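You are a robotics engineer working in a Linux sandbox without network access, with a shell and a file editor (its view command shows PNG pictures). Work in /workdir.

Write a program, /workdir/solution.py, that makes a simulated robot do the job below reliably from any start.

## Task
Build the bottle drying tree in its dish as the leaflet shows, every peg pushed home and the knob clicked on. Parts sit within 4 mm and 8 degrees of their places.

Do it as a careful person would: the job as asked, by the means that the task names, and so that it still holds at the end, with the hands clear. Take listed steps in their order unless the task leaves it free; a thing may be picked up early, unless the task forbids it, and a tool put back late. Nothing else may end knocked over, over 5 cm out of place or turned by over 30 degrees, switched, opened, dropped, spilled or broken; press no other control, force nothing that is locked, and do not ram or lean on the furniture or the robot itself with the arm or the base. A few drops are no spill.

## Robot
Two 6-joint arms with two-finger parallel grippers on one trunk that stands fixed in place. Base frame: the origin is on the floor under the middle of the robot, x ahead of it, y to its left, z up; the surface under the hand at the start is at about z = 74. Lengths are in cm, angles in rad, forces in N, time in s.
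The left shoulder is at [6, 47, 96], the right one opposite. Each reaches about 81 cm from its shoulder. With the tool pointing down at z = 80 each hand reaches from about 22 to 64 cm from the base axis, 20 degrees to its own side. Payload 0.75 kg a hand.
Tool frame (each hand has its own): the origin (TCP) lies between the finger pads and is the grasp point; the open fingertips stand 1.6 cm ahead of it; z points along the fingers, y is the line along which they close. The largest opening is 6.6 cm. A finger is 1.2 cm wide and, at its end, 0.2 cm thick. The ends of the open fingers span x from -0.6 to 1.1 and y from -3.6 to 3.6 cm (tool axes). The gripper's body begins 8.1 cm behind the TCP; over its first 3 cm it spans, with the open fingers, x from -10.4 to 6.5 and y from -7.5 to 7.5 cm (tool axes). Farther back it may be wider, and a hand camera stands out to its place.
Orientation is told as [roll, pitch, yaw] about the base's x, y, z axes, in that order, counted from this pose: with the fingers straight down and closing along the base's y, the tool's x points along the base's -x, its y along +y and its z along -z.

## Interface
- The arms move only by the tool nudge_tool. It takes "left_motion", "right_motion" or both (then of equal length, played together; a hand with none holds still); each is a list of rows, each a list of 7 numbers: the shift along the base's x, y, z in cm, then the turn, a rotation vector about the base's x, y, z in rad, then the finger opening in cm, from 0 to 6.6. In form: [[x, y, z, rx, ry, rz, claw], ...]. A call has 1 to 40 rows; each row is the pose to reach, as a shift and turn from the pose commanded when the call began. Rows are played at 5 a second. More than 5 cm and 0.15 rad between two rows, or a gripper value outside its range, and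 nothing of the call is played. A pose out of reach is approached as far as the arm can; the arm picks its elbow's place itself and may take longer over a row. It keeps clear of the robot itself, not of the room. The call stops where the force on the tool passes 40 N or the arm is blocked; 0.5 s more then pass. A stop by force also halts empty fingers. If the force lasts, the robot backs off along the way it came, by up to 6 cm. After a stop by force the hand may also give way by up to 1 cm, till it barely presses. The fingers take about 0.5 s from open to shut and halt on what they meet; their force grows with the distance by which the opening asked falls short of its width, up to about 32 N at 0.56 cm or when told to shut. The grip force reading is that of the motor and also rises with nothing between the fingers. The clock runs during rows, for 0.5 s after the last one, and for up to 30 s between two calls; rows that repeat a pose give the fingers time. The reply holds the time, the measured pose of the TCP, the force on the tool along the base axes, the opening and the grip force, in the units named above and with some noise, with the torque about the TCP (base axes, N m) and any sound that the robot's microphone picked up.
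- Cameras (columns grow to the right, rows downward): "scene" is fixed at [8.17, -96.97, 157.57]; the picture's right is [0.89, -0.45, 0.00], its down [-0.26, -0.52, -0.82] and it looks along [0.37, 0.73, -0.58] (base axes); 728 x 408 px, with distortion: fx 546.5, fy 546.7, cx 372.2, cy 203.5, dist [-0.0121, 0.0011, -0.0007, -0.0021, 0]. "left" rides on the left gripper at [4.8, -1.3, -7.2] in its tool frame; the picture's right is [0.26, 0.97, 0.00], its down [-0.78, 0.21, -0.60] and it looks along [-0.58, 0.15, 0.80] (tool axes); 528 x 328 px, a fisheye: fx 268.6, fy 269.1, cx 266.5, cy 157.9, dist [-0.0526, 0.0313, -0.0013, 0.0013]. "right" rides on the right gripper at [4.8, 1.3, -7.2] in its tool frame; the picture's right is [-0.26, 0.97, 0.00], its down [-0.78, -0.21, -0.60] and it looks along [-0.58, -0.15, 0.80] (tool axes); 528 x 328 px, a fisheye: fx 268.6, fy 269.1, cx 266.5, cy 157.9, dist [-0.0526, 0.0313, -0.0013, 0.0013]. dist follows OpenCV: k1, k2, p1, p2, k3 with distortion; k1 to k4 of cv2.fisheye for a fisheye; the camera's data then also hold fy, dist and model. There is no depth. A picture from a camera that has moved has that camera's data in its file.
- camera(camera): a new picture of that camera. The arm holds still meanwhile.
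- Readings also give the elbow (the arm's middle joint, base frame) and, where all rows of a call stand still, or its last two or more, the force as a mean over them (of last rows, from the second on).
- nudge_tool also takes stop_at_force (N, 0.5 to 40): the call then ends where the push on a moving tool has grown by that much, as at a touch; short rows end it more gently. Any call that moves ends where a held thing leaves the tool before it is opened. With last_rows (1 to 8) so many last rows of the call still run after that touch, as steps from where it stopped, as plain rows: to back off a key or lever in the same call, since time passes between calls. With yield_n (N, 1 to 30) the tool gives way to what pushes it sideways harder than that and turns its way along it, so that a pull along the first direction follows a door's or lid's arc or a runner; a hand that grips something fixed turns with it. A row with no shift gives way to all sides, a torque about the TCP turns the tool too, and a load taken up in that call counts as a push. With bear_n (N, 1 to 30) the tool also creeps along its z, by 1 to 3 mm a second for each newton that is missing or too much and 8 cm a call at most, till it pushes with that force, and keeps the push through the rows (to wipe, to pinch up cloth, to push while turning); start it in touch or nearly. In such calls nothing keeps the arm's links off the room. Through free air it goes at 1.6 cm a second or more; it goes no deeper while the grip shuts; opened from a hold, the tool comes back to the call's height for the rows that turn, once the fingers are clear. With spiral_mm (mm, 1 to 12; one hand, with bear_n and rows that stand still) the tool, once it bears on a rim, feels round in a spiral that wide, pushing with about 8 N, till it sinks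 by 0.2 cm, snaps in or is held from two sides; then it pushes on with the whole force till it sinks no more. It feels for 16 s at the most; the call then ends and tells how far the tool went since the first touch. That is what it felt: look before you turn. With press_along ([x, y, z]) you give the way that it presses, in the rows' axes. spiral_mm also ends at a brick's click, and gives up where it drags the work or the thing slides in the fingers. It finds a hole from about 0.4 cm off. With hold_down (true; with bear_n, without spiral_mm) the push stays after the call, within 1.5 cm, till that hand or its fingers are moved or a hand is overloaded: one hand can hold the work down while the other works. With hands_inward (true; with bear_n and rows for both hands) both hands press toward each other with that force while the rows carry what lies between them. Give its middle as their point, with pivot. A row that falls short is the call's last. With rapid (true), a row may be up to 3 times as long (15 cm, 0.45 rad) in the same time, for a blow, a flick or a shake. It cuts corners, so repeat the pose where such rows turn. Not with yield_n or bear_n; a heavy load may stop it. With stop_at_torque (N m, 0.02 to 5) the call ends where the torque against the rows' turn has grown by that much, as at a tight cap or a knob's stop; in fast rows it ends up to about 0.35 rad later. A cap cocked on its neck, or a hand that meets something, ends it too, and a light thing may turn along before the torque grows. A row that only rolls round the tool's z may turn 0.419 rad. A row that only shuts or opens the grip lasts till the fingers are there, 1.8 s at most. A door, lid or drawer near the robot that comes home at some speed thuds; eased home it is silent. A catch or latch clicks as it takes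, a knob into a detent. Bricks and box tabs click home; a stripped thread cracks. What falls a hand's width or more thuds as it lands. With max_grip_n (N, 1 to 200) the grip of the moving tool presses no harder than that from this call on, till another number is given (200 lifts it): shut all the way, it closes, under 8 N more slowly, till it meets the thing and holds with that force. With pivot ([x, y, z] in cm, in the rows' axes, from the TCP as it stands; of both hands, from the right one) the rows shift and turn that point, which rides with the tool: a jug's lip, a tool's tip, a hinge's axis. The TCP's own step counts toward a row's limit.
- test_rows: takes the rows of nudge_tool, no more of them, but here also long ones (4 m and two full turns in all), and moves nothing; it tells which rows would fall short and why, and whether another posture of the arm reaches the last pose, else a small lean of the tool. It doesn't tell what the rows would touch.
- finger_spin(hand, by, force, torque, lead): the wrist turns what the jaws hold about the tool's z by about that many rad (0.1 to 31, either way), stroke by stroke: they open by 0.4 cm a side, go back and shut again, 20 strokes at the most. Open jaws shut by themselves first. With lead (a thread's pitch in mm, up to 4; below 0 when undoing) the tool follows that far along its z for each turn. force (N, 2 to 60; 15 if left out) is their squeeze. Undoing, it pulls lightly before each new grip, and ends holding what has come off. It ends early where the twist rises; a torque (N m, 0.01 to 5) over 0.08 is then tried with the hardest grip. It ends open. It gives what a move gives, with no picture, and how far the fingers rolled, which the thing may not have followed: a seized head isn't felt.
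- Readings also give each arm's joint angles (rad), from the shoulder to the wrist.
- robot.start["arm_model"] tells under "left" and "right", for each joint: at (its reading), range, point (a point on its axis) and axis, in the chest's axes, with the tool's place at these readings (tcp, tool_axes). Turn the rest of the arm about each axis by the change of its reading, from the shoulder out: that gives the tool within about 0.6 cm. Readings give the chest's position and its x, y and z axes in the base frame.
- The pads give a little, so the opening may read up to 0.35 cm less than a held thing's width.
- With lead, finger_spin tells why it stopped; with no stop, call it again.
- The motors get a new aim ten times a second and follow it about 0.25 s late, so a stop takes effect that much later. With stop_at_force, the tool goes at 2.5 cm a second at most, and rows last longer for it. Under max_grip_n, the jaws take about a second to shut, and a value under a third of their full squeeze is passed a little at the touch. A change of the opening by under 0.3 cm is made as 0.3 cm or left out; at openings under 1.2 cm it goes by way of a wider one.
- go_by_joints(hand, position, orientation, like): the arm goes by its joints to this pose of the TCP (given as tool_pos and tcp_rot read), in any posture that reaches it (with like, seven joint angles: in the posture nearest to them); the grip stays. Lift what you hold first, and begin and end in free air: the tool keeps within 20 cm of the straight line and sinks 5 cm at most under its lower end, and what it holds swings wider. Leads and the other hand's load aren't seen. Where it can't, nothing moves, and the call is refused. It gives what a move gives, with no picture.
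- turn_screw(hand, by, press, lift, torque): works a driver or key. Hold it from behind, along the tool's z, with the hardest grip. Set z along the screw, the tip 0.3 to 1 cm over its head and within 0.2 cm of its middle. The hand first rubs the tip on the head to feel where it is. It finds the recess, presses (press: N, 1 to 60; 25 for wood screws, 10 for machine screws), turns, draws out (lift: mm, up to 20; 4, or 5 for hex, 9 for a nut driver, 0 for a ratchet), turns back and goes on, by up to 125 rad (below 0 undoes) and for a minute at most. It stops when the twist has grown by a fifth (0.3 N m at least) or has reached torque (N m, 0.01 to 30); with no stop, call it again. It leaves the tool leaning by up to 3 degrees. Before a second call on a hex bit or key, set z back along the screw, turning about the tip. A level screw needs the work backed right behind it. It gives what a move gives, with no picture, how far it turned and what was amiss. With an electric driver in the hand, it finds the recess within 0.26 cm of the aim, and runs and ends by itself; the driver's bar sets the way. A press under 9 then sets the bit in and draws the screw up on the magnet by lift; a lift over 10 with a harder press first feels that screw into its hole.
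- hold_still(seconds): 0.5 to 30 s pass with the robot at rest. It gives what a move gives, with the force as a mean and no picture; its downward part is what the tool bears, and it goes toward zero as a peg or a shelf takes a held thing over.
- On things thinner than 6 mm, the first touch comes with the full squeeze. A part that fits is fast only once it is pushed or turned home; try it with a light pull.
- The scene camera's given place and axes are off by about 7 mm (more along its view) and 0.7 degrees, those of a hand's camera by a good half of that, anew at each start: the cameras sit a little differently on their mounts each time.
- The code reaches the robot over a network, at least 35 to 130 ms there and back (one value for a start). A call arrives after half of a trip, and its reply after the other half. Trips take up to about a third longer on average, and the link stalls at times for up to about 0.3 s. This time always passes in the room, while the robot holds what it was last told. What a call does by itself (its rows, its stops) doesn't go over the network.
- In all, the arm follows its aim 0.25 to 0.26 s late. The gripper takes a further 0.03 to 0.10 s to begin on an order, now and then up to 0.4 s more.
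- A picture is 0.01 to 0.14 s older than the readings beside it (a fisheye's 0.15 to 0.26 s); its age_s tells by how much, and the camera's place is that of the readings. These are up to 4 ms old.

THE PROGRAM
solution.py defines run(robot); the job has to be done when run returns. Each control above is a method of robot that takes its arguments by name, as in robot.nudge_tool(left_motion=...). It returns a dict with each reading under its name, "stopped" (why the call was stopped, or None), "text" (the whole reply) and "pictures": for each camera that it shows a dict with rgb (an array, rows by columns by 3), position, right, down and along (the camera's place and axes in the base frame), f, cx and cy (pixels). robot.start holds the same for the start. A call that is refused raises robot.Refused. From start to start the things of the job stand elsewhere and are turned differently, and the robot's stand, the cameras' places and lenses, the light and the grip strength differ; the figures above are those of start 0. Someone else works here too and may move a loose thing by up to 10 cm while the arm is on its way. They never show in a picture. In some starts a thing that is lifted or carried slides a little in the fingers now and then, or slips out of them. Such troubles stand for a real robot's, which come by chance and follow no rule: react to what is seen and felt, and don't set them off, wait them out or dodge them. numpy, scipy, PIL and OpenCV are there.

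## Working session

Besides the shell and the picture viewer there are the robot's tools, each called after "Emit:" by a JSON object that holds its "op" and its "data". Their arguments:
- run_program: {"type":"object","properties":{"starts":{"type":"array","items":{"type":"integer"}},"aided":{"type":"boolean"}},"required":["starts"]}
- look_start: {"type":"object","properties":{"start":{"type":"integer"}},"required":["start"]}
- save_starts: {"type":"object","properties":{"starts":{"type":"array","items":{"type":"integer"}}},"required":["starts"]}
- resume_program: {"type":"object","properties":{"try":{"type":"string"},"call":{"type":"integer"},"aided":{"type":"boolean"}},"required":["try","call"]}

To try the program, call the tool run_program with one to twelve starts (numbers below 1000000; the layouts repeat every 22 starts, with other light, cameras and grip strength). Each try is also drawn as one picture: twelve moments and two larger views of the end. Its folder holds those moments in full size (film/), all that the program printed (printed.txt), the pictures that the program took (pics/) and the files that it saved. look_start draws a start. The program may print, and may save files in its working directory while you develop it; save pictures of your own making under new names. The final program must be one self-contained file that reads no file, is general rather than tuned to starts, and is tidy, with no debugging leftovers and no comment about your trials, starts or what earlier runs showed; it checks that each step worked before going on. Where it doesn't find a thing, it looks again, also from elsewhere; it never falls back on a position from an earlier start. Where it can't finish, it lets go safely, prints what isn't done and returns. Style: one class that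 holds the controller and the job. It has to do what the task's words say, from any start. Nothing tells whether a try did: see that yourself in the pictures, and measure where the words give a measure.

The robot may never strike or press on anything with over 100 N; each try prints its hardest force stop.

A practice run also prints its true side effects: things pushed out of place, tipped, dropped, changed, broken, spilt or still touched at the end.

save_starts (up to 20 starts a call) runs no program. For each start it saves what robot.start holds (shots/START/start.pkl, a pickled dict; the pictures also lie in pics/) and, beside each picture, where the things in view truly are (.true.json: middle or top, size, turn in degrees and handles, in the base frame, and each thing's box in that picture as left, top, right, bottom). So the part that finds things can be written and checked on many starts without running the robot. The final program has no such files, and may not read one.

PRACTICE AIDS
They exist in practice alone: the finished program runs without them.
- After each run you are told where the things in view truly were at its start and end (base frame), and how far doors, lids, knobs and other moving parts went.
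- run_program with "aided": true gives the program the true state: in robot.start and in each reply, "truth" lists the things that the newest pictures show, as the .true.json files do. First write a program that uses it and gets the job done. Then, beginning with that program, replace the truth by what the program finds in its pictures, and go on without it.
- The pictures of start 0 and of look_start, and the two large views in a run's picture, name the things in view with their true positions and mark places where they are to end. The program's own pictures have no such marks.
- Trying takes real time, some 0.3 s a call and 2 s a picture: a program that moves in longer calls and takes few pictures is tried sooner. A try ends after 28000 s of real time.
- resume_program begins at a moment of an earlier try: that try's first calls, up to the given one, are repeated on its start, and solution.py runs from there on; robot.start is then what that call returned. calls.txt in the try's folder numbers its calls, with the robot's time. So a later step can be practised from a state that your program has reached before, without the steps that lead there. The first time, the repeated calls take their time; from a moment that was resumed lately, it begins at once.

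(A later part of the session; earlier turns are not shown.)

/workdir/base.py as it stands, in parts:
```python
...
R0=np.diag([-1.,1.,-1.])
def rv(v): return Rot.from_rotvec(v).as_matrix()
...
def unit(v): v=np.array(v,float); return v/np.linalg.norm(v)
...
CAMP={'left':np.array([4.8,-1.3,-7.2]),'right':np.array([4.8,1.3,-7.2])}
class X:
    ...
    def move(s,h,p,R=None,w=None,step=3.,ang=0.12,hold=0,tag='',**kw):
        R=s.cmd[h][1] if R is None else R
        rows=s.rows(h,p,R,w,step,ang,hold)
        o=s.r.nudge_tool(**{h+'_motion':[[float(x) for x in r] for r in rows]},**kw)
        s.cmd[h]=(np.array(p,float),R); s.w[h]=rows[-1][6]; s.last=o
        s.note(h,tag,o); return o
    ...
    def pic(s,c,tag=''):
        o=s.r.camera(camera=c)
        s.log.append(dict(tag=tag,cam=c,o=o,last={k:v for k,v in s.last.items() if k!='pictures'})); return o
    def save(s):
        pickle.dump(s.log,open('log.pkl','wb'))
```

```bash
cd /workdir; ls runs/003_start4 runs/003_start4/pics; head -c 1500 runs/003_start4/printed.txt; cat runs/003_start4/calls.txt | cut -c1-200| head -8; python3 -c "
import pickle,cv2,numpy as np
L=pickle.load(open('runs/003_start4/log.pkl','rb'))
print([l['o']['text'] for l in L if l['tag']=='leaf' and 'h' in l][2][:600])
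ims=[l['o']['pictures'][l['cam']]['rgb'][::-1,::-1,::-1] for l in L if l.get('cam')=='right']
print(len(ims))
cv2.imwrite('v/a.png',np.vstack([np.hstack(ims[i*3+1:i*3+4]) for i in range(3)]))
print([l['o']['truth'] for l in L if l.get('cam')=='right'][5])
"
```

```text
runs/003_start4:
calls.txt
film
film.png
log.pkl
pics
printed.txt
solution.py

runs/003_start4/pics:
000_left.json
000_left.png
000_right.json
000_right.png
000_scene.json
000_scene.png
002_scene.json
002_scene.png
004_right.json
004_right.png
006_right.json
006_right.png
008_right.json
008_right.png
012_right.json
012_right.png
014_right.json
014_right.png
017_right.json
017_right.png
019_right.json
019_right.png
022_right.json
022_right.png
024_right.json
024_right.png
027_right.json
027_right.png
029_scene.json
029_scene.png
/workdir/runs/003_start4 True
[{'name': 'bottle tree dish', 'centre': [37.0, 9.0, 77.1], 'size': [18.6, 18.6, 4.2], 'yaw': -90.0, 'tilt': 0, 'foot_top_z': [75.0, 79.2]}, {'name': 'bottle tree hub', 'centre': [41.5, 26.5, 78.5], 'size': [7.9, 7.9, 7.0], 'yaw': -90.0, 'tilt': 0, 'foot_top_z': [75.0, 82.0]}, {'name': 'bottle peg', 'centre': [26.0, 37.5, 79.1], 'size': [1.7, 1.7, 8.2], 'yaw': -90.0, 'tilt': 0, 'foot_top_z': [75.0, 83.2]}, {'name': 'bottle peg', 'centre': [34.5, 37.5, 79.1], 'size': [1.7, 1.7, 8.2], 'yaw': -90.0, 'tilt': 0, 'foot_top_z': [75.0, 83.2]}, {'name': 'bottle peg', 'centre': [43.0, 37.5, 79.1], 'size': [1.7, 1.7, 8.2], 'yaw': -90.0, 'tilt': 0, 'foot_top_z': [75.0, 83.2]}, {'name': 'bottle peg', 'centre': [26.0, 43.5, 79.1], 'size': [1.7, 1.7, 8.2], 'yaw': -90.0, 'tilt': 0, 'foot_top_z': [75.0, 83.2]}, {'name': 'bottle tree hub', 'centre': [41.5, -8.5, 78.5], 'size': [7.9, 7.9, 7.0], 'yaw': -90.0, 'tilt': 0, 'foot_top_z': [75.0, 82.0]}, {'name': 'bottle peg', 'centre':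 [34.5, 43.5, 79.1], 'size': [1.7, 1.7, 8.2], 'yaw': -90.0, 'tilt': 0, 'foot_top_z': [75.0, 83.2]}, {'name': 'bottle peg', 'centre': [43.0, 43.5, 79.1], 'size': [1.7, 1.7, 8.2], 'yaw': -90.0, 'tilt': 0, 'foot_top_z': [75.0, 83.2]}, {'name': 'bottle peg', 'centre': [26.0, -19.5, 79.1], 'size': [1.7, 1.7, 8.2], 'yaw': -90.0, 'tilt': 0, 'foot_top_z': [75.0, 83.2]}, {'name': 'bottle peg', 'centre': [34.5, -19.5, 79.1], 'size': [1.7, 1.7, 8.2], 'yaw': -90.0, 'tilt': 0, 'foot_top_z': [75.0, 83.2]}1 1.8 s nudge_tool
2 1.9 s camera
3 4.0 s nudge_tool
4 4.1 s camera
5 5.8 s nudge_tool
6 5.9 s camera
7 6.8 s nudge_tool
8 6.9 s camera
t: 6.8
left_tool_pos: [30.38, 49.83, 105.22]
left_tcp_rot: [-0.004, -0.007, 0.001]
left_wrist_force: [3.5, -0.1, 0.2]
left_ft_torque: [0.02, 0.0, 0.05]
left_width: 6.6
left_grasp_force: 0.1
left_joint angles: [-0.12, -0.379, 0.0, 1.979, 0.005, 1.536, -0.122]
left_elbow: [0.5, 46.29, 126.09]
right_tool_pos: [42.32, 9.19, 96.23]
right_tcp_rot: [0.328, -0.427, -0.144]
right_wrist_force: [-1.4, -4.3, -1.3]
right_ft_torque: [0.05, -0.03, -0.05]
right_width: 6.6
right_grasp_force: 0.0
right_joint angles: [1.073, 1.035, 0.0, 0.291, -0.265, 1.353, 1.141]
right_elbow: [19.8, -21.72, 106.18]
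right hand 
10
[{'name': 'bottle tree dish', 'centre': [37.0, 9.0, 77.1], 'size': [18.6, 18.6, 4.2], 'yaw': -90.0, 'tilt': 0, 'foot_top_z': [75.0, 79.2]}, {'name': 'bottle tree hub', 'centre': [41.5, 26.5, 78.5], 'size': [7.9, 7.9, 7.0], 'yaw': -90.0, 'tilt': 0, 'foot_top_z': [75.0, 82.0]}, {'name': 'bottle peg', 'centre': [26.0, 37.5, 79.1], 'size': [1.7, 1.7, 8.2], 'yaw': -90.0, 'tilt': 0, 'foot_top_z': [75.0, 83.2]}, {'name': 'bottle peg', 'centre': [34.5, 37.5, 79.1], 'size': [1.7, 1.7, 8.2], 'yaw': -90.0, 'tilt': 0, 'foot_top_z': [75.0, 83.2]}, {'name': 'bottle peg', 'centre': [43.0, 37.5, 79.1], 'size': [1.7, 1.7, 8.2], 'yaw': -90.0, 'tilt': 0, 'foot_top_z': [75.0, 83.2]}, {'name': 'bottle peg', 'centre': [26.0, 43.5, 79.1], 'size': [1.7, 1.7, 8.2], 'yaw': -90.0, 'tilt': 0, 'foot_top_z': [75.0, 83.2]}, {'name': 'bottle tree hub', 'centre': [41.5, -8.5, 78.5], 'size': [7.9, 7.9, 7.0], 'yaw': -90.0, 'tilt': 0, 'foot_top_z': [75.0, 82.0]}, {'name': 'bottle peg', 'centre': [34.5, 43.5, 79.1], 'size': [1.7, 1.7, 8.2], 'yaw': -90.0, 'tilt': 0, 'foot_top_z': [75.0, 83.2]}, {'name': 'bottle peg', 'centre': [43.0, 43.5, 79.1], 'size': [1.7, 1.7, 8.2], 'yaw': -90.0, 'tilt': 0, 'foot_top_z': [75.0, 83.2]}, {'name': 'bottle peg', 'centre': [26.0, -19.5, 79.1], 'size': [1.7, 1.7, 8.2], 'yaw': -90.0, 'tilt': 0, 'foot_top_z': [75.0, 83.2]}, {'name': 'bottle peg', 'centre': [34.5, -19.5, 79.1], 'size': [1.7, 1.7, 8.2], 'yaw': -90.0, 'tilt': 0, 'foot_top_z': [75.0, 83.2]}, {'name': 'bottle tree hub', 'centre': [23.3, 24.7, 78.5], 'size': [7.9, 7.9, 7.0], 'yaw': 3.0, 'tilt': 0, 'foot_top_z': [75.0, 82.0]}, {'name': 'bottle peg', 'centre': [43.0, -19.5, 79.1], 'size': [1.7, 1.7, 8.2], 'yaw': -90.0, 'tilt': 0, 'foot_top_z': [75.0, 83.2]}, {'name': 'bottle peg', 'centre': [26.0, -25.5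, 79.1], 'size': [1.7, 1.7, 8.2], 'yaw': -90.0, 'tilt': 0, 'foot_top_z': [75.0, 83.2]}, {'name': 'bottle peg', 'centre': [34.5, -25.5, 79.1], 'size': [1.7, 1.7, 8.2], 'yaw': -90.0, 'tilt': 0, 'foot_top_z': [75.0, 83.2]}, {'name': 'bottle peg', 'centre': [43.0, -25.5, 79.1], 'size': [1.7, 1.7, 8.2], 'yaw': -90.0, 'tilt': 0, 'foot_top_z': [75.0, 83.2]}]
```

View /workdir/v/a.png

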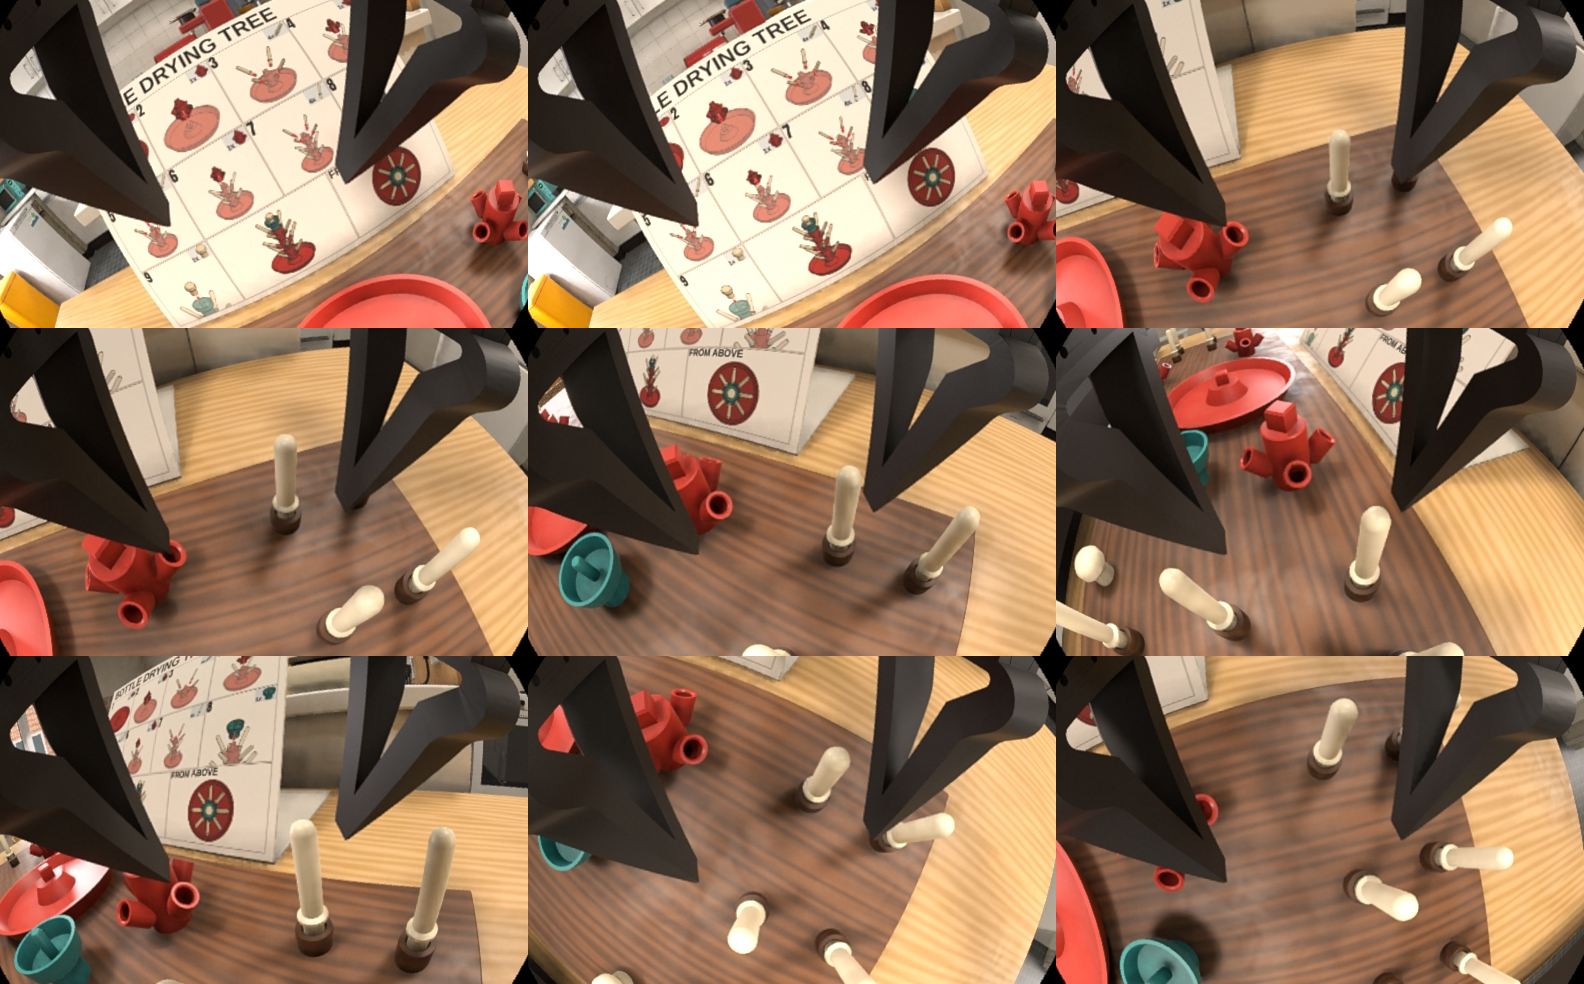

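```bash
cd /workdir; python3 -c "
import pickle,cv2,numpy as np
L=pickle.load(open('runs/003_start4/log.pkl','rb'))
o=[l['o'] for l in L if l['tag']=='leaf' and 'h' in l][2]
print(o['text'][560:]); print([k for k in o])
o=[l['o'] for l in L if l.get('cam')=='right']
im=[x['pictures']['right']['rgb'][::-1,::-1,::-1] for x in o]
a=cv2.resize(im[1][20:328,120:450],None,fx=3,fy=3,interpolation=cv2.INTER_CUBIC)
b=cv2.resize(im[6][0:308,0:170+160],None,fx=3,fy=3,interpolation=cv2.INTER_CUBIC)
cv2.imwrite('v/a.png',np.hstack([a,b]))
"
cat > kin.py <<'EOF'
import numpy as np,pickle
from base import *
def fk_model(m,q):
    R=np.eye(3); t=np.zeros(3); out=[]
    for a,p,q0,qq in zip(m['axis'],m['point'],m['at'],q):
        a=np.array(a);p=np.array(p)
        out.append((R@a,R@p+t))
        if not a.any(): continue
        Ri=rv(unit(a)*(qq-q0)); t=t+R@(p-Ri@p); R=R@Ri
    return R@np.array(m['tcp'])+t,R@np.array(m['tool_axes']).T,out
if __name__=='__main__':
  np.set_printoptions(precision=3,suppress=True)
  for s in (0,5):
    d=pickle.load(open(f'shots/{s}/start.pkl','rb'))
    for h in('left','right'):
        p,R,o=fk_model(d['arm_model'][h],np.zeros(7))
        print(h,p,R.T.ravel())
        for a,b in o: print('  ',a,b)
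EOF
python3 kin.py
```

```text
lbow: [19.8, -21.72, 106.18]
right hand out of reach, approached as far as the arm can: row 1 (row 1: the arm is stretched; short by 2.6 cm and 0.0 rad)
right joints allow a turn about the tool's z of: [1.92, -4.189]
chest position: [0.02, 0.0, 96.02]
chest axes: [[1.0, 0.0, 0.0], [0.0, 1.0, 0.0], [0.0, 0.0, 1.0]]
['stopped', 'text', 't', 'left_tool_pos', 'left_tcp_rot', 'left_wrist_force', 'left_ft_torque', 'left_width', 'left_grasp_force', 'left_joint angles', 'left_elbow', 'right_tool_pos', 'right_tcp_rot', 'right_wrist_force', 'right_ft_torque', 'right_width', 'right_grasp_force', 'right_joint angles', 'right_elbow', 'right hand out of reach, approached as far as the arm can', "right joints allow a turn about the tool's z of", 'chest position', 'chest axes', 'truth']
left [11.942 47.004 79.982] [ 1.    -0.001  0.001  0.001  1.    -0.    -0.001  0.     1.   ]
   [ 0.  0. -1.] [ 6.  47.  -4.8]
   [0. 1. 0.] [ 6. 47. -0.]
   [0. 0. 0.] [ 6. 47. -0.]
   [ 0.  1. -0.] [11.952 46.998 29.997]
   [ 0.  0. -1.] [11.95  47.007 50.002]
   [ 0.  1. -0.] [11.943 47.    60.007]
   [ 0. -0. -1.] [11.944 47.    70.49 ]
right [ 11.944 -46.996  79.965] [ 1.     0.001  0.001 -0.001  1.     0.    -0.001  0.     1.   ]
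   [0. 0. 1.] [  6.   -47.    -4.81]
   [0. 1. 0.] [  6. -47.   0.]
   [0. 0. 0.] [  6. -47.   0.]
   [0. 1. 0.] [ 11.957 -47.007  29.995]
   [0. 0. 1.] [ 11.951 -47.002  49.993]
   [ 0.  1. -0.] [ 11.958 -46.999  59.991]
   [-0.  0.  1.] [ 11.959 -46.999  70.463]
left [11.954 46.999 79.97 ] [ 1.    -0.001  0.001  0.001  1.    -0.    -0.001 -0.     1.   ]
   [ 0.  0. -1.] [ 6.  47.  -4.8]
   [-0.  1.  0.] [ 6. 47.  0.]
   [0. 0. 0.] [ 6. 47.  0.]
   [-0.  1.  0.] [11.958 46.998 30.001]
   [ 0. -0. -1.] [11.952 47.002 50.   ]
   [-0.  1. -0.] [11.959 46.996 59.995]
   [ 0.  0. -1.] [11.961 46.999 70.468]
right [ 11.956 -47.001  79.973] [ 1.     0.001  0.001 -0.001  1.    -0.    -0.001 -0.     1.   ]
   [0. 0. 1.] [  6.   -47.    -4.81]
   [-0.  1.  0.] [  6. -47.   0.]
   [0. 0. 0.] [  6. -47.   0.]
   [-0.  1. -0.] [ 11.956 -47.004  29.994]
   [-0. -0.  1.] [ 11.947 -46.999  49.996]
   [-0.  1. -0.] [ 11.953 -46.996  59.998]
   [ 0. -0.  1.] [ 11.957 -47.006  70.471]
```

View /workdir/v/a.png

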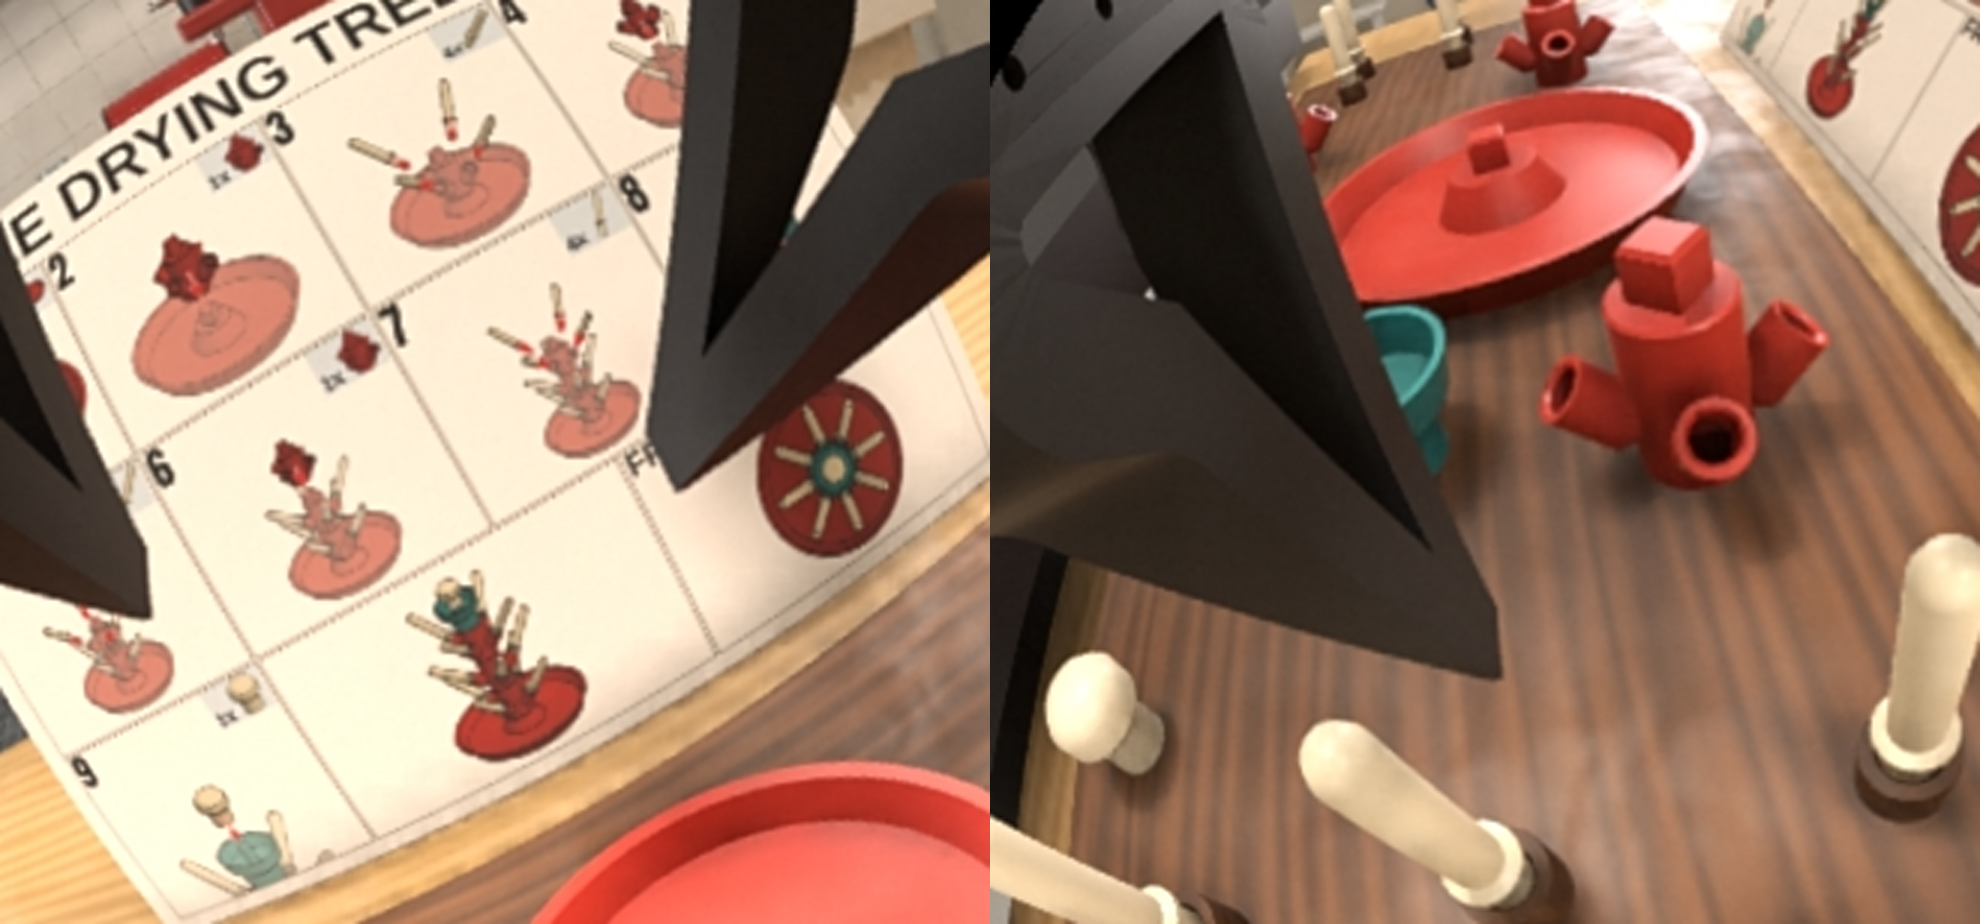

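```bash
cd /workdir; cat >> base.py <<'EOF'
SG={'left':-1.,'right':1.}
SH={'left':np.array([6,47,96.]),'right':np.array([6,-47,96.])}
LO=np.array([-3.054,-1.815,0.035,-3.054,-1.833,-3.054]); HI=np.array([3.054,1.222,3.107,3.054,2.199,3.054])
def Rz(a): c,s=np.cos(a),np.sin(a); return np.array([[c,-s,0],[s,c,0],[0,0,1.]])
def Ry(a): c,s=np.cos(a),np.sin(a); return np.array([[c,0,s],[0,1.,0],[-s,0,c]])
def fk(h,q,jac=False):
    g=SG[h]; A=Rz(g*q[0]); B=A@Ry(q[1]); e=SH[h]+B@[5.955,0,30]; C=B@Ry(q[2]); w=e+C[:,2]*30
    D=C@Rz(g*q[3]); E=D@Ry(q[4]); R=E@Rz(g*q[5]); p=w+R[:,2]*19.97
    if not jac: return p,R
    ax=np.array([[0,0,g],A[:,1],A[:,1],g*C[:,2],D[:,1],g*E[:,2]]); pt=np.array([SH[h],SH[h],e,w,w,w])
    return p,R,np.vstack([np.cross(ax,p-pt).T,ax.T]),pt
def ik(h,p,R,near=None):
    g=SG[h]; w=np.array(p)-R[:,2]*19.97-SH[h]; L=np.hypot(5.955,30); b=np.arctan2(5.955,30); d=np.linalg.norm(w)
    if d>60.45: return None
    a=np.arctan2(w[1],w[0]); e=np.arccos((d*d-L*L-900)/(60*L))
    q1=np.arctan2(np.hypot(w[0],w[1]),w[2])-np.arctan2(30*np.sin(e),L+30*np.cos(e))-b; q2=e+b
    M=(Rz(a)@Ry(q1+q2)).T@R
    q4=np.arccos(np.clip(M[2,2],-1,1)); q3=np.arctan2(M[1,2],M[0,2]); q5=np.arctan2(M[2,1],-M[2,0])
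    return np.array([g*a,q1,q2,g*q3,q4,g*q5])
def q6(o,h): return np.delete(np.array(o[h+'_joint angles'],float),2)
ALONG={'left':unit([-0.58,0.15,0.80]),'right':unit([-0.58,-0.15,0.80])}
def handR(yaw,tilt=0.): return Rz(yaw)@Ry(-tilt)@R0
def view(h,T,R,d): return np.array(T)-R@(ALONG[h]*d+CAMP[h])
def ok(h,p,R):
    q=ik(h,p,R); return q is not None and (q>LO+.05).all() and (q<HI-.05).all()
EOF
cat > e2.py <<'EOF'
def run(robot):
    s=X(robot)
    s.move('left',[30,50,105],R0)
    h='right'
    def orbit(T,L,tag,zmin):
        for a,t,d in L:
            R=handR(a,t); p=view(h,T,R,d)
            if not ok(h,p,R) or p[2]<zmin or not ok(h,p+[0,0,3],R): print('skip',tag,a,t,d); continue
            s.move(h,p,R,hold=2,tag=tag); s.pic(h,tag)
    s.move(h,[38,-10,96],R0)
    orbit([41.5,-8.5,79.5],[(0,0,16),(0.4,0,15),(0.8,0,15),(1.2,0,15),(1.6,0,15),(2.0,-0.3,15),(1.6,-0.6,14),(0.8,-0.6,14),(0.8,0.3,18),(0.4,0.3,18),(0,-0.3,15),(-0.5,0,16)],'hub',84)
    s.move(h,[36,-5,93],handR(.6))
    orbit([37,9,78],[(0.6,0,20),(0.6,0,14),(1.0,0,14),(1.5,0,14),(1.5,0.4,20),(1.0,0.4,20),(1.0,-0.3,14),(0.3,0,15)],'dish',82)
    s.move(h,[33,-5,93],handR(.6))
    orbit([34.5,-3,78.5],[(0.6,0,18),(0.,0,15),(1.,0,15),(1.,-0.6,14),(0.5,0.4,19),(-0.5,0.3,18)],'cup',83)
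    s.move(h,[30,-10,93],handR(.6))
    orbit([25,-13,77],[(0.6,0,20),(0.,0,17),(-0.5,0,17),(-0.5,-0.6,15),(-0.3,0.4,22)],'knob',83)
    s.move(h,[30,-15,93],handR(.6))
    orbit([34.5,-22,79],[(0.6,0,22),(0.,0,22),(-0.5,0,22),(1.2,0,22),(0.6,-0.6,22),(0.6,0.3,24),(0,0,30),(1,0,30)],'pegs',87)
    s.move(h,[35,-20,95],R0)
    s.pic('scene')
    s.save()
EOF
cat base.py e2.py > solution.py
cat > vis.py <<'EOF'
import numpy as np,cv2,pickle,sys,glob
from base import *
def load(r): return pickle.load(open(glob.glob(f'/workdir/runs/{r}*/log.pkl')[0],'rb'))
def pics(L,tag=None): return [(l,l['o']['pictures'][l['cam']]) for l in L if 'cam' in l and (tag is None or l['tag']==tag)]
def mont(ims,n,path,scale=1):
    H=max(i.shape[0] for i in ims);W=max(i.shape[1] for i in ims)
    ims=[np.pad(i,((0,H-i.shape[0]),(0,W-i.shape[1]),(0,0))) for i in ims]
    while len(ims)%n: ims.append(ims[0]*0)
    m=np.vstack([np.hstack(ims[i:i+n]) for i in range(0,len(ims),n)])
    if scale!=1: m=cv2.resize(m,None,fx=scale,fy=scale,interpolation=cv2.INTER_CUBIC if scale>1 else cv2.INTER_AREA)
    cv2.imwrite(path,m[:,:,::-1])
def ray(P,uv):
    uv=np.array(uv,float).reshape(-1,1,2); K=np.array([[P['f'],0,P['cx']],[0,P['fy'],P['cy']],[0,0,1]])
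    x=(cv2.fisheye.undistortPoints(uv,K,np.array(P['dist'])) if P['model']=='fisheye' else cv2.undistortPoints(uv,K,np.array(P['dist']))).reshape(-1,2)
    return np.c_[x,np.ones(len(x))]@np.array([P['right'],P['down'],P['along']])
def onz(P,uv,z):
    r=ray(P,uv); return P['position']+r*((z-P['position'][2])/r[:,2:3])
EOF
python3 -c "
from vis import *
P=pickle.load(open('shots/4/start.pkl','rb'))['pictures']['scene']
print(onz(P,[[439,244],[452,295],[392,205]],78.5))
"
```

```text
[[ 34.24592281  -4.65704923  78.5       ]
 [ 24.215325   -12.17739656  78.5       ]
 [ 38.4745328    9.67886059  78.5       ]]
```

```bash
cd /workdir; sed -i 's/\[34.5,-3,78.5\]/[33.2,-5.2,78.5]/; s/\[25,-13,77\]/[23.3,-12.8,77]/' e2.py; cat base.py e2.py > solution.py
```

```text
(no output)
```

Emit:
{"op": "run_program", "data": {"starts": [4]}}

```text
start 4: the program ran to its end; ended at 85 s after 68 calls; force stops 0; side effects: none; picture: runs/004_start4/film.png
truly, at the start (base frame, cm): bottle tree dish middle [37.0, 9.0, 77.1], turned -90.0 degrees; bottle tree hub middle [41.5, 26.5, 78.5], turned -90.0 degrees; bottle peg middle [26.0, 37.5, 79.1], turned -90.0 degrees; bottle peg middle [34.5, 37.5, 79.1], turned -90.0 degrees; bottle peg middle [43.0, 37.5, 79.1], turned -90.0 degrees; bottle peg middle [26.0, 43.5, 79.1], turned -90.0 degrees; bottle tree hub middle [41.5, -8.5, 78.5], turned -90.0 degrees; bottle peg middle [34.5, 43.5, 79.1], turned -90.0 degrees; bottle peg middle [43.0, 43.5, 79.1], turned -90.0 degrees; bottle peg middle [26.0, -19.5, 79.1], turned -90.0 degrees; bottle peg middle [34.5, -19.5, 79.1], turned -90.0 degrees; bottle tree hub middle [23.3, 24.7, 78.5], turned 3.0 degrees; bottle peg middle [43.0, -19.5, 79.1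], turned -90.0 degrees; bottle peg middle [26.0, -25.5, 79.1], turned -90.0 degrees; bottle peg middle [34.5, -25.5, 79.1], turned -90.0 degrees; bottle peg middle [43.0, -25.5, 79.1], turned -90.0 degrees
truly, at the end (base frame, cm): bottle tree dish middle [37.0, 9.0, 77.1], turned -90.0 degrees; bottle tree hub middle [41.5, 26.5, 78.5], turned -90.0 degrees; bottle peg middle [26.0, 37.5, 79.1], turned -90.0 degrees; bottle peg middle [34.5, 37.5, 79.1], turned -90.0 degrees; bottle peg middle [43.0, 37.5, 79.1], turned -90.0 degrees; bottle peg middle [26.0, 43.5, 79.1], turned -90.0 degrees; bottle tree hub middle [41.5, -8.5, 78.5], turned -90.0 degrees; bottle peg middle [34.5, 43.5, 79.1], turned -90.0 degrees; bottle peg middle [43.0, 43.5, 79.1], turned -90.0 degrees; bottle peg middle [26.0, -19.5, 79.1], turned -90.0 degrees; bottle peg middle [34.5, -19.5, 79.1], turned -90.0 degrees; bottle tree hub middle [23.3, 24.7, 78.5], turned 3.0 degrees; bottle peg middle [43.0, -19.5, 79.1], turned -90.0 degrees; bottle peg middle [26.0, -25.5, 79.1], turned -90.0 degrees; bottle peg middle [34.5, -25.5, 79.1], turned -90.0 degrees; bottle peg middle [43.0, -25.5, 79.1], turned -90.0 degrees
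3.77] err [-0.07 -0.72  0.46] [ 0.2 -0.1  0. ] F [-2.0, -4.9, 0.4] w 6.6 0.0 stop None {}
cup right t 42.2 p [30.01 -8.09 83.14] err [-0.28 -0.12 -0.17] [-0.1  1.8 -0.1] F [2.7, 3.8, -0.4] w 6.6 0.1 stop None {}
skip cup 1.0 -0.6 14
cup right t 44.6 p [24.8 -8.4 83.6] err [ 0.11 -0.32  0.15] [-0.2  0.5  0.5] F [2.0, 4.8, -1.7] w 6.6 0.1 stop None {}
cup right t 47.5 p [26.78 -0.78 84.03] err [-0.49 -0.42  0.31] [-0.5 -0.8  1.2] F [-2.2, -5.6, 1.4] w 6.6 0.0 stop None {}
 right t 50.3 p [ 29.89 -10.03  92.8 ] err [-0.11 -0.03 -0.2 ] [-0.   0.8 -0.2] F [0.8, 3.0, -0.6] w 6.6 0.0 stop None {}
knob right t 52.6 p [ 16.8  -15.47  86.31] err [ 0.08 -0.23  0.5 ] [ 0.3  0.7 -0. ] F [1.6, 3.8, -1.0] w 6.6 0.1 stop None {}
knob right t 54.3 p [ 17.77 -13.34  85.01] err [-0.46 -1.79  1.6 ] [-0.1 -0.   9.7] F [-0.4, -8.5, 6.2] w 6.6 0.0 stop None {}
knob right t 55.3 p [ 17.86 -13.33  84.97] err [-1.59 -4.06  1.56] [-0.5  0.1 37.5] F [-1.6, -9.0, 8.1] w 6.6 0.3 stop None {}
knob right t 57.5 p [ 21.29 -15.13  84.65] err [-2.02 -3.41  1.48] [ 18.7 -10.1  30. ] F [-2.7, -2.3, 1.4] w 6.6 0.0 stop None {}
knob right t 59.1 p [ 18.51 -13.73  84.37] err [ 5.5  -6.21  0.88] [12.2 34.5 30.4] F [2.1, 3.7, -0.6] w 6.6 0.1 stop None {}
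 right t 61.6 p [ 34.93 -20.98  94.06] err [ 4.93 -5.98  1.06] [-8.5 38.7 27. ] F [-4.2, -3.6, -0.6] w 6.6 0.1 stop None {}
pegs right t 63.5 p [ 32.04 -30.73  90.25] err [ 5.25 -5.88  0.84] [-8.6 39.3 27.1] F [3.7, 2.8, -0.4] w 6.6 0.1 stop None {}
pegs right t 65.9 p [ 31.73 -25.95  90.22] err [ 5.2  -5.95  0.81] [14.1 37.3 27.6] F [2.7, 2.7, -1.2] w 6.6 0.0 stop None {}
pegs right t 68.1 p [ 33.63 -22.39  90.15] err [ 5.16 -5.97  0.74] [29.3 25.9 27.6] F [3.1, 1.6, -0.8] w 6.6 0.0 stop None {}
pegs right t 72.2 p [ 35.12 -34.86  90.27] err [ 5.37 -6.16  0.86] [-28.5  28.   26.9] F [4.1, 2.2, -1.2] w 6.6 0.1 stop None {}
pegs right t 74.0 p [ 36.62 -29.95  92.05] err [ 3.83 -9.21 -0.04] [ 6.1 35.9 31.8] F [-4.8, -3.8, 0.3] w 6.6 0.2 stop None {}
pegs right t 76.8 p [ 26.98 -36.21  88.01] err [ 3.91 -9.18  0.23] [-21.8  16.6  39.9] F [2.6, 2.1, -1.0] w 6.6 0.0 stop None {}
pegs right t 79.2 p [ 25.93 -28.41  95.89] err [ 4.04 -9.61  0.08] [ 2.5 26.3 39.9] F [-2.7, -2.6, -0.7] w 6.6 0.1 stop None {}
pegs right t 82.2 p [ 29.   -39.88  96.04] err [ 4.01 -9.    0.23] [-19.6  17.   40.1] F [2.2, 2.3, 0.1] w 6.6 0.0 stop None {}
 right t 84.7 p [ 38.6  -29.36  95.05] err [ 3.6  -9.36  0.05] [ 2.4 26.4 41. ] F [-4.6, -1.4, -0.1] w 6.6 0.1 stop None {}
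```

```bash
cd /workdir; python3 -c "
from vis import *
L=load('004')
for l in L:
    if 'h' in l:
        t=[x for x in l['o']['text'].split('\n') if x.startswith('right hand') or 'row' in x]
        if t: print(l['tag'],l['o']['t'],l['o']['right_tool_pos'],l['o']['right_tcp_rot'],t)
ps=pics(L)
mont([p['rgb'][::-1,::-1] for l,p in ps if l['tag'] in('hub',)],3,'v/a.png')
mont([p['rgb'][::-1,::-1] for l,p in ps if l['tag'] in('dish','cup','knob')][:15],3,'v/b.png')
"
```

```text
knob 54.3 [17.77, -13.34, 85.01] [-0.002, 0.0, 0.17] ["right hand out of reach, approached as far as the arm can: row 5 (row 5: the arm would meet the robot's body; short by 0.5 cm and 0.07 rad)"]
knob 55.3 [17.86, -13.33, 84.97] [-0.008, 0.0, 0.154] ["right hand out of reach, approached as far as the arm can: row 1 (row 1: the arm would meet the robot's body; short by 0.4 cm and 0.087 rad)"]
knob 59.1 [18.51, -13.73, 84.37] [0.187, 0.204, 0.229] ["right hand out of reach, approached as far as the arm can: row 4 (row 4: the arm would meet the robot's body; short by 1.3 cm and 0.105 rad)"]
pegs 74.0 [36.62, -29.95, 92.05] [0.792, 0.769, 1.693] ['right hand out of reach, approached as far as the arm can: row 5 (row 5: joint 5 at its end (1 is at the shoulder); short by 0.4 cm and 0.035 rad)']
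```

View /workdir/v/a.png

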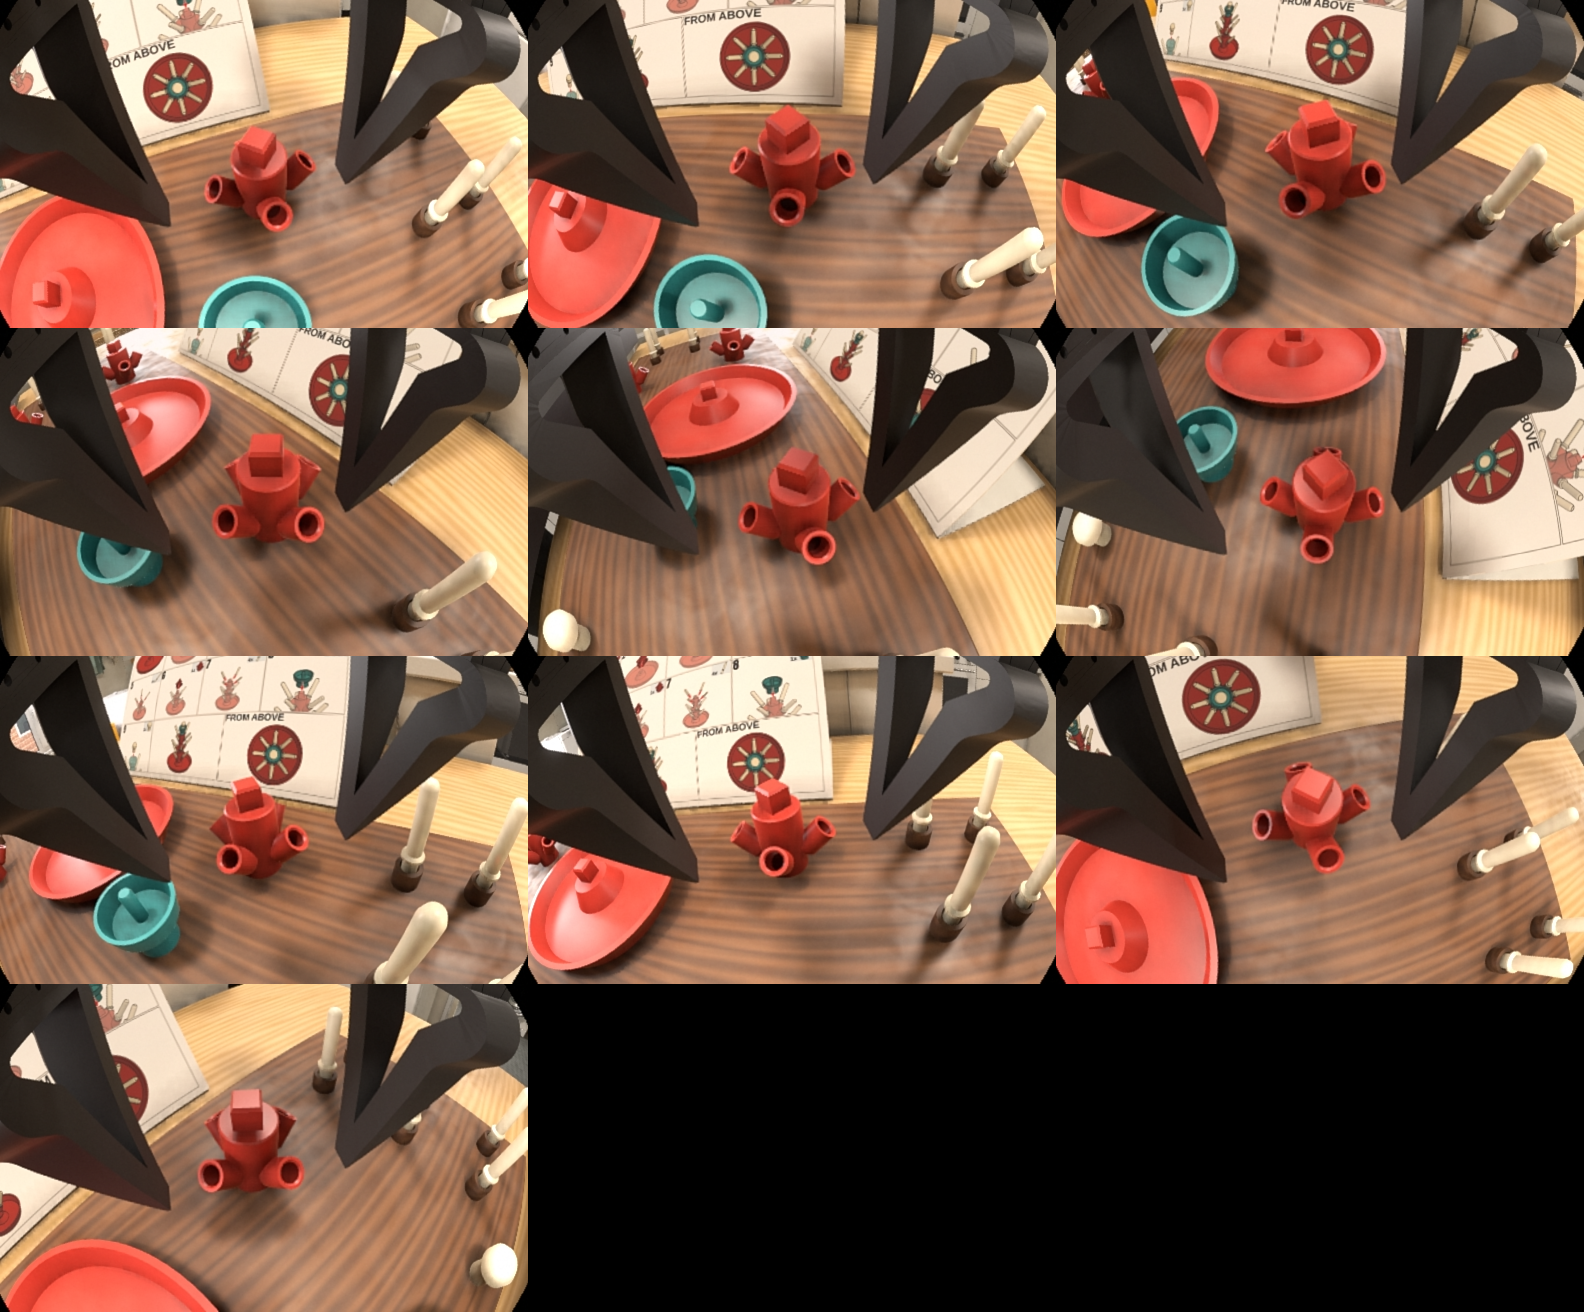

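View /workdir/v/b.png

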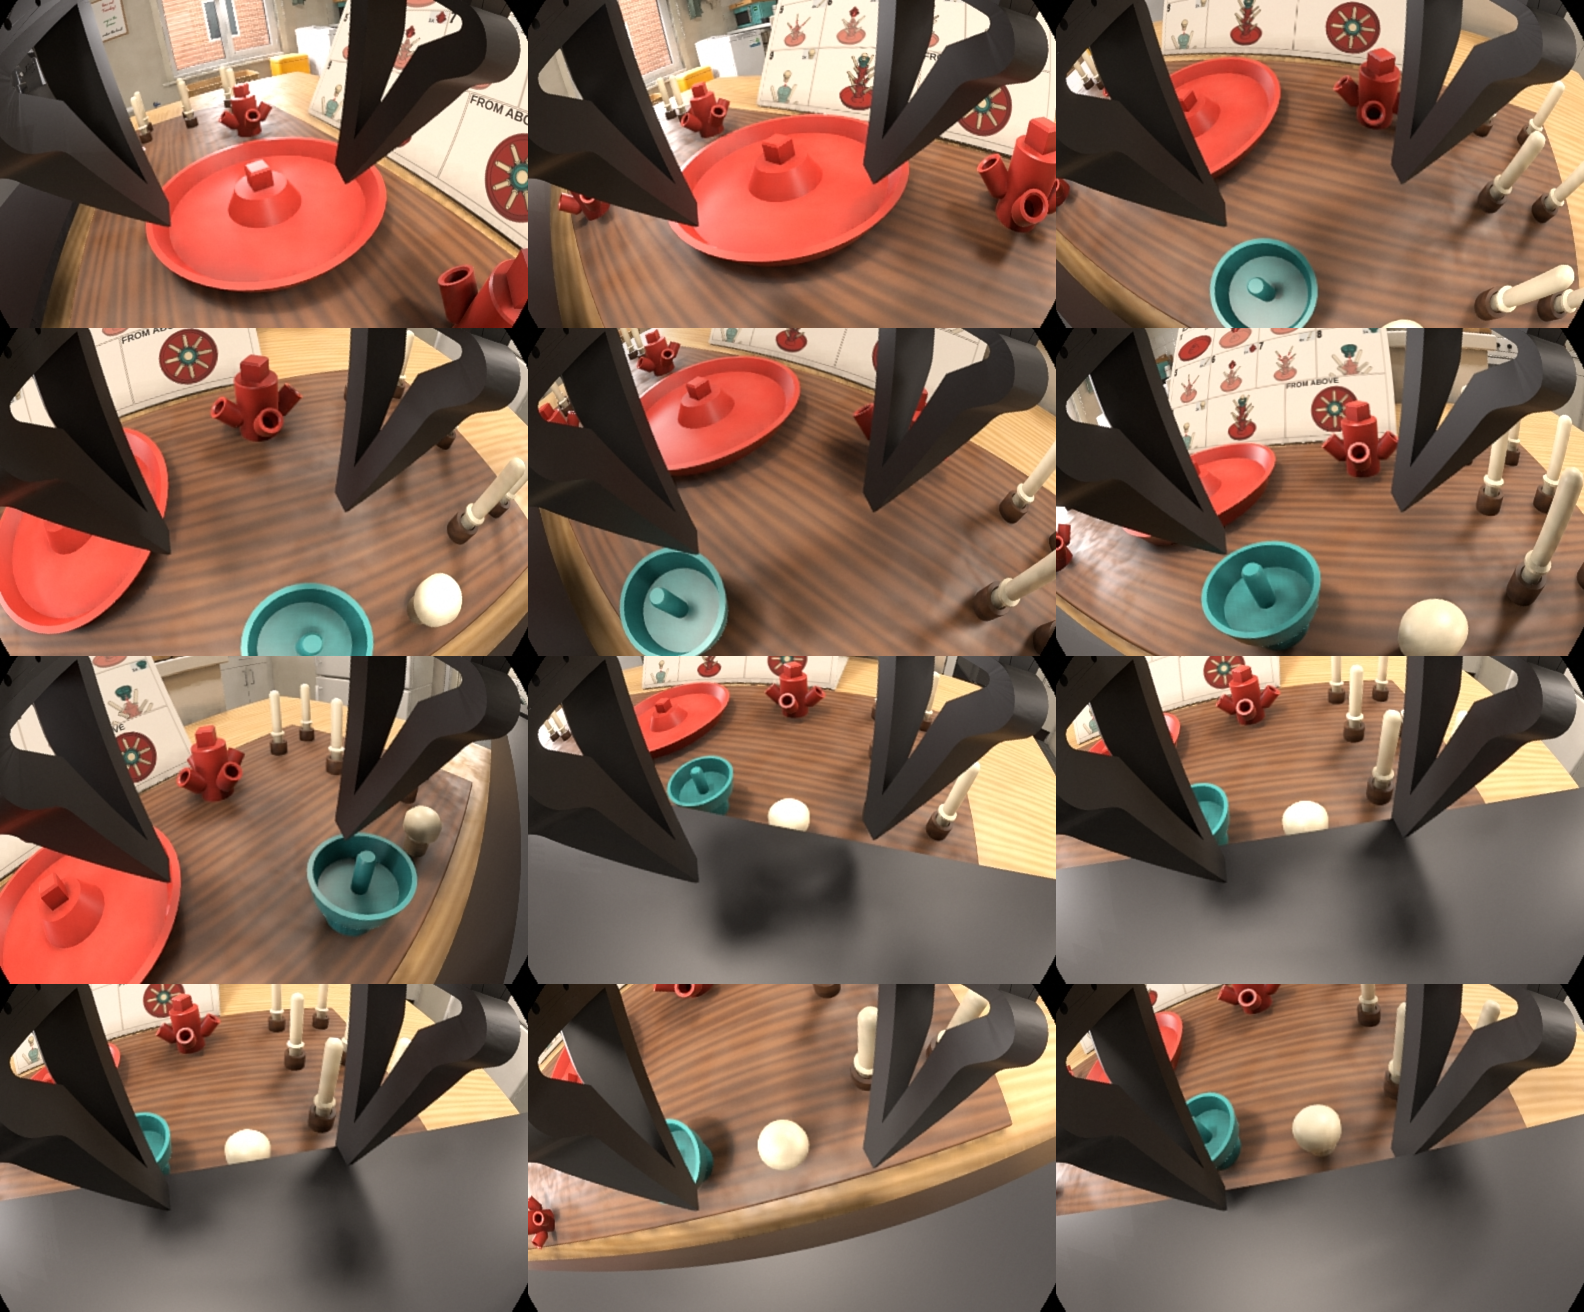

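```bash
cd /workdir; python3 -c "
from vis import *
L=load('004')
ps=pics(L)
def crop(i,cx,cy,r=70): return ps[i][1]['rgb'][::-1,::-1][cy-r:cy+r,cx-r:cx+r]
mont([crop(1,262,165),crop(3,268,165),crop(7,252,170),crop(10,262,190),crop(16,362,225),crop(6,400,150),crop(7,440,200),crop(15,205,258)],4,'v/a.png',3.4)
"
```

```text
(no output)
```

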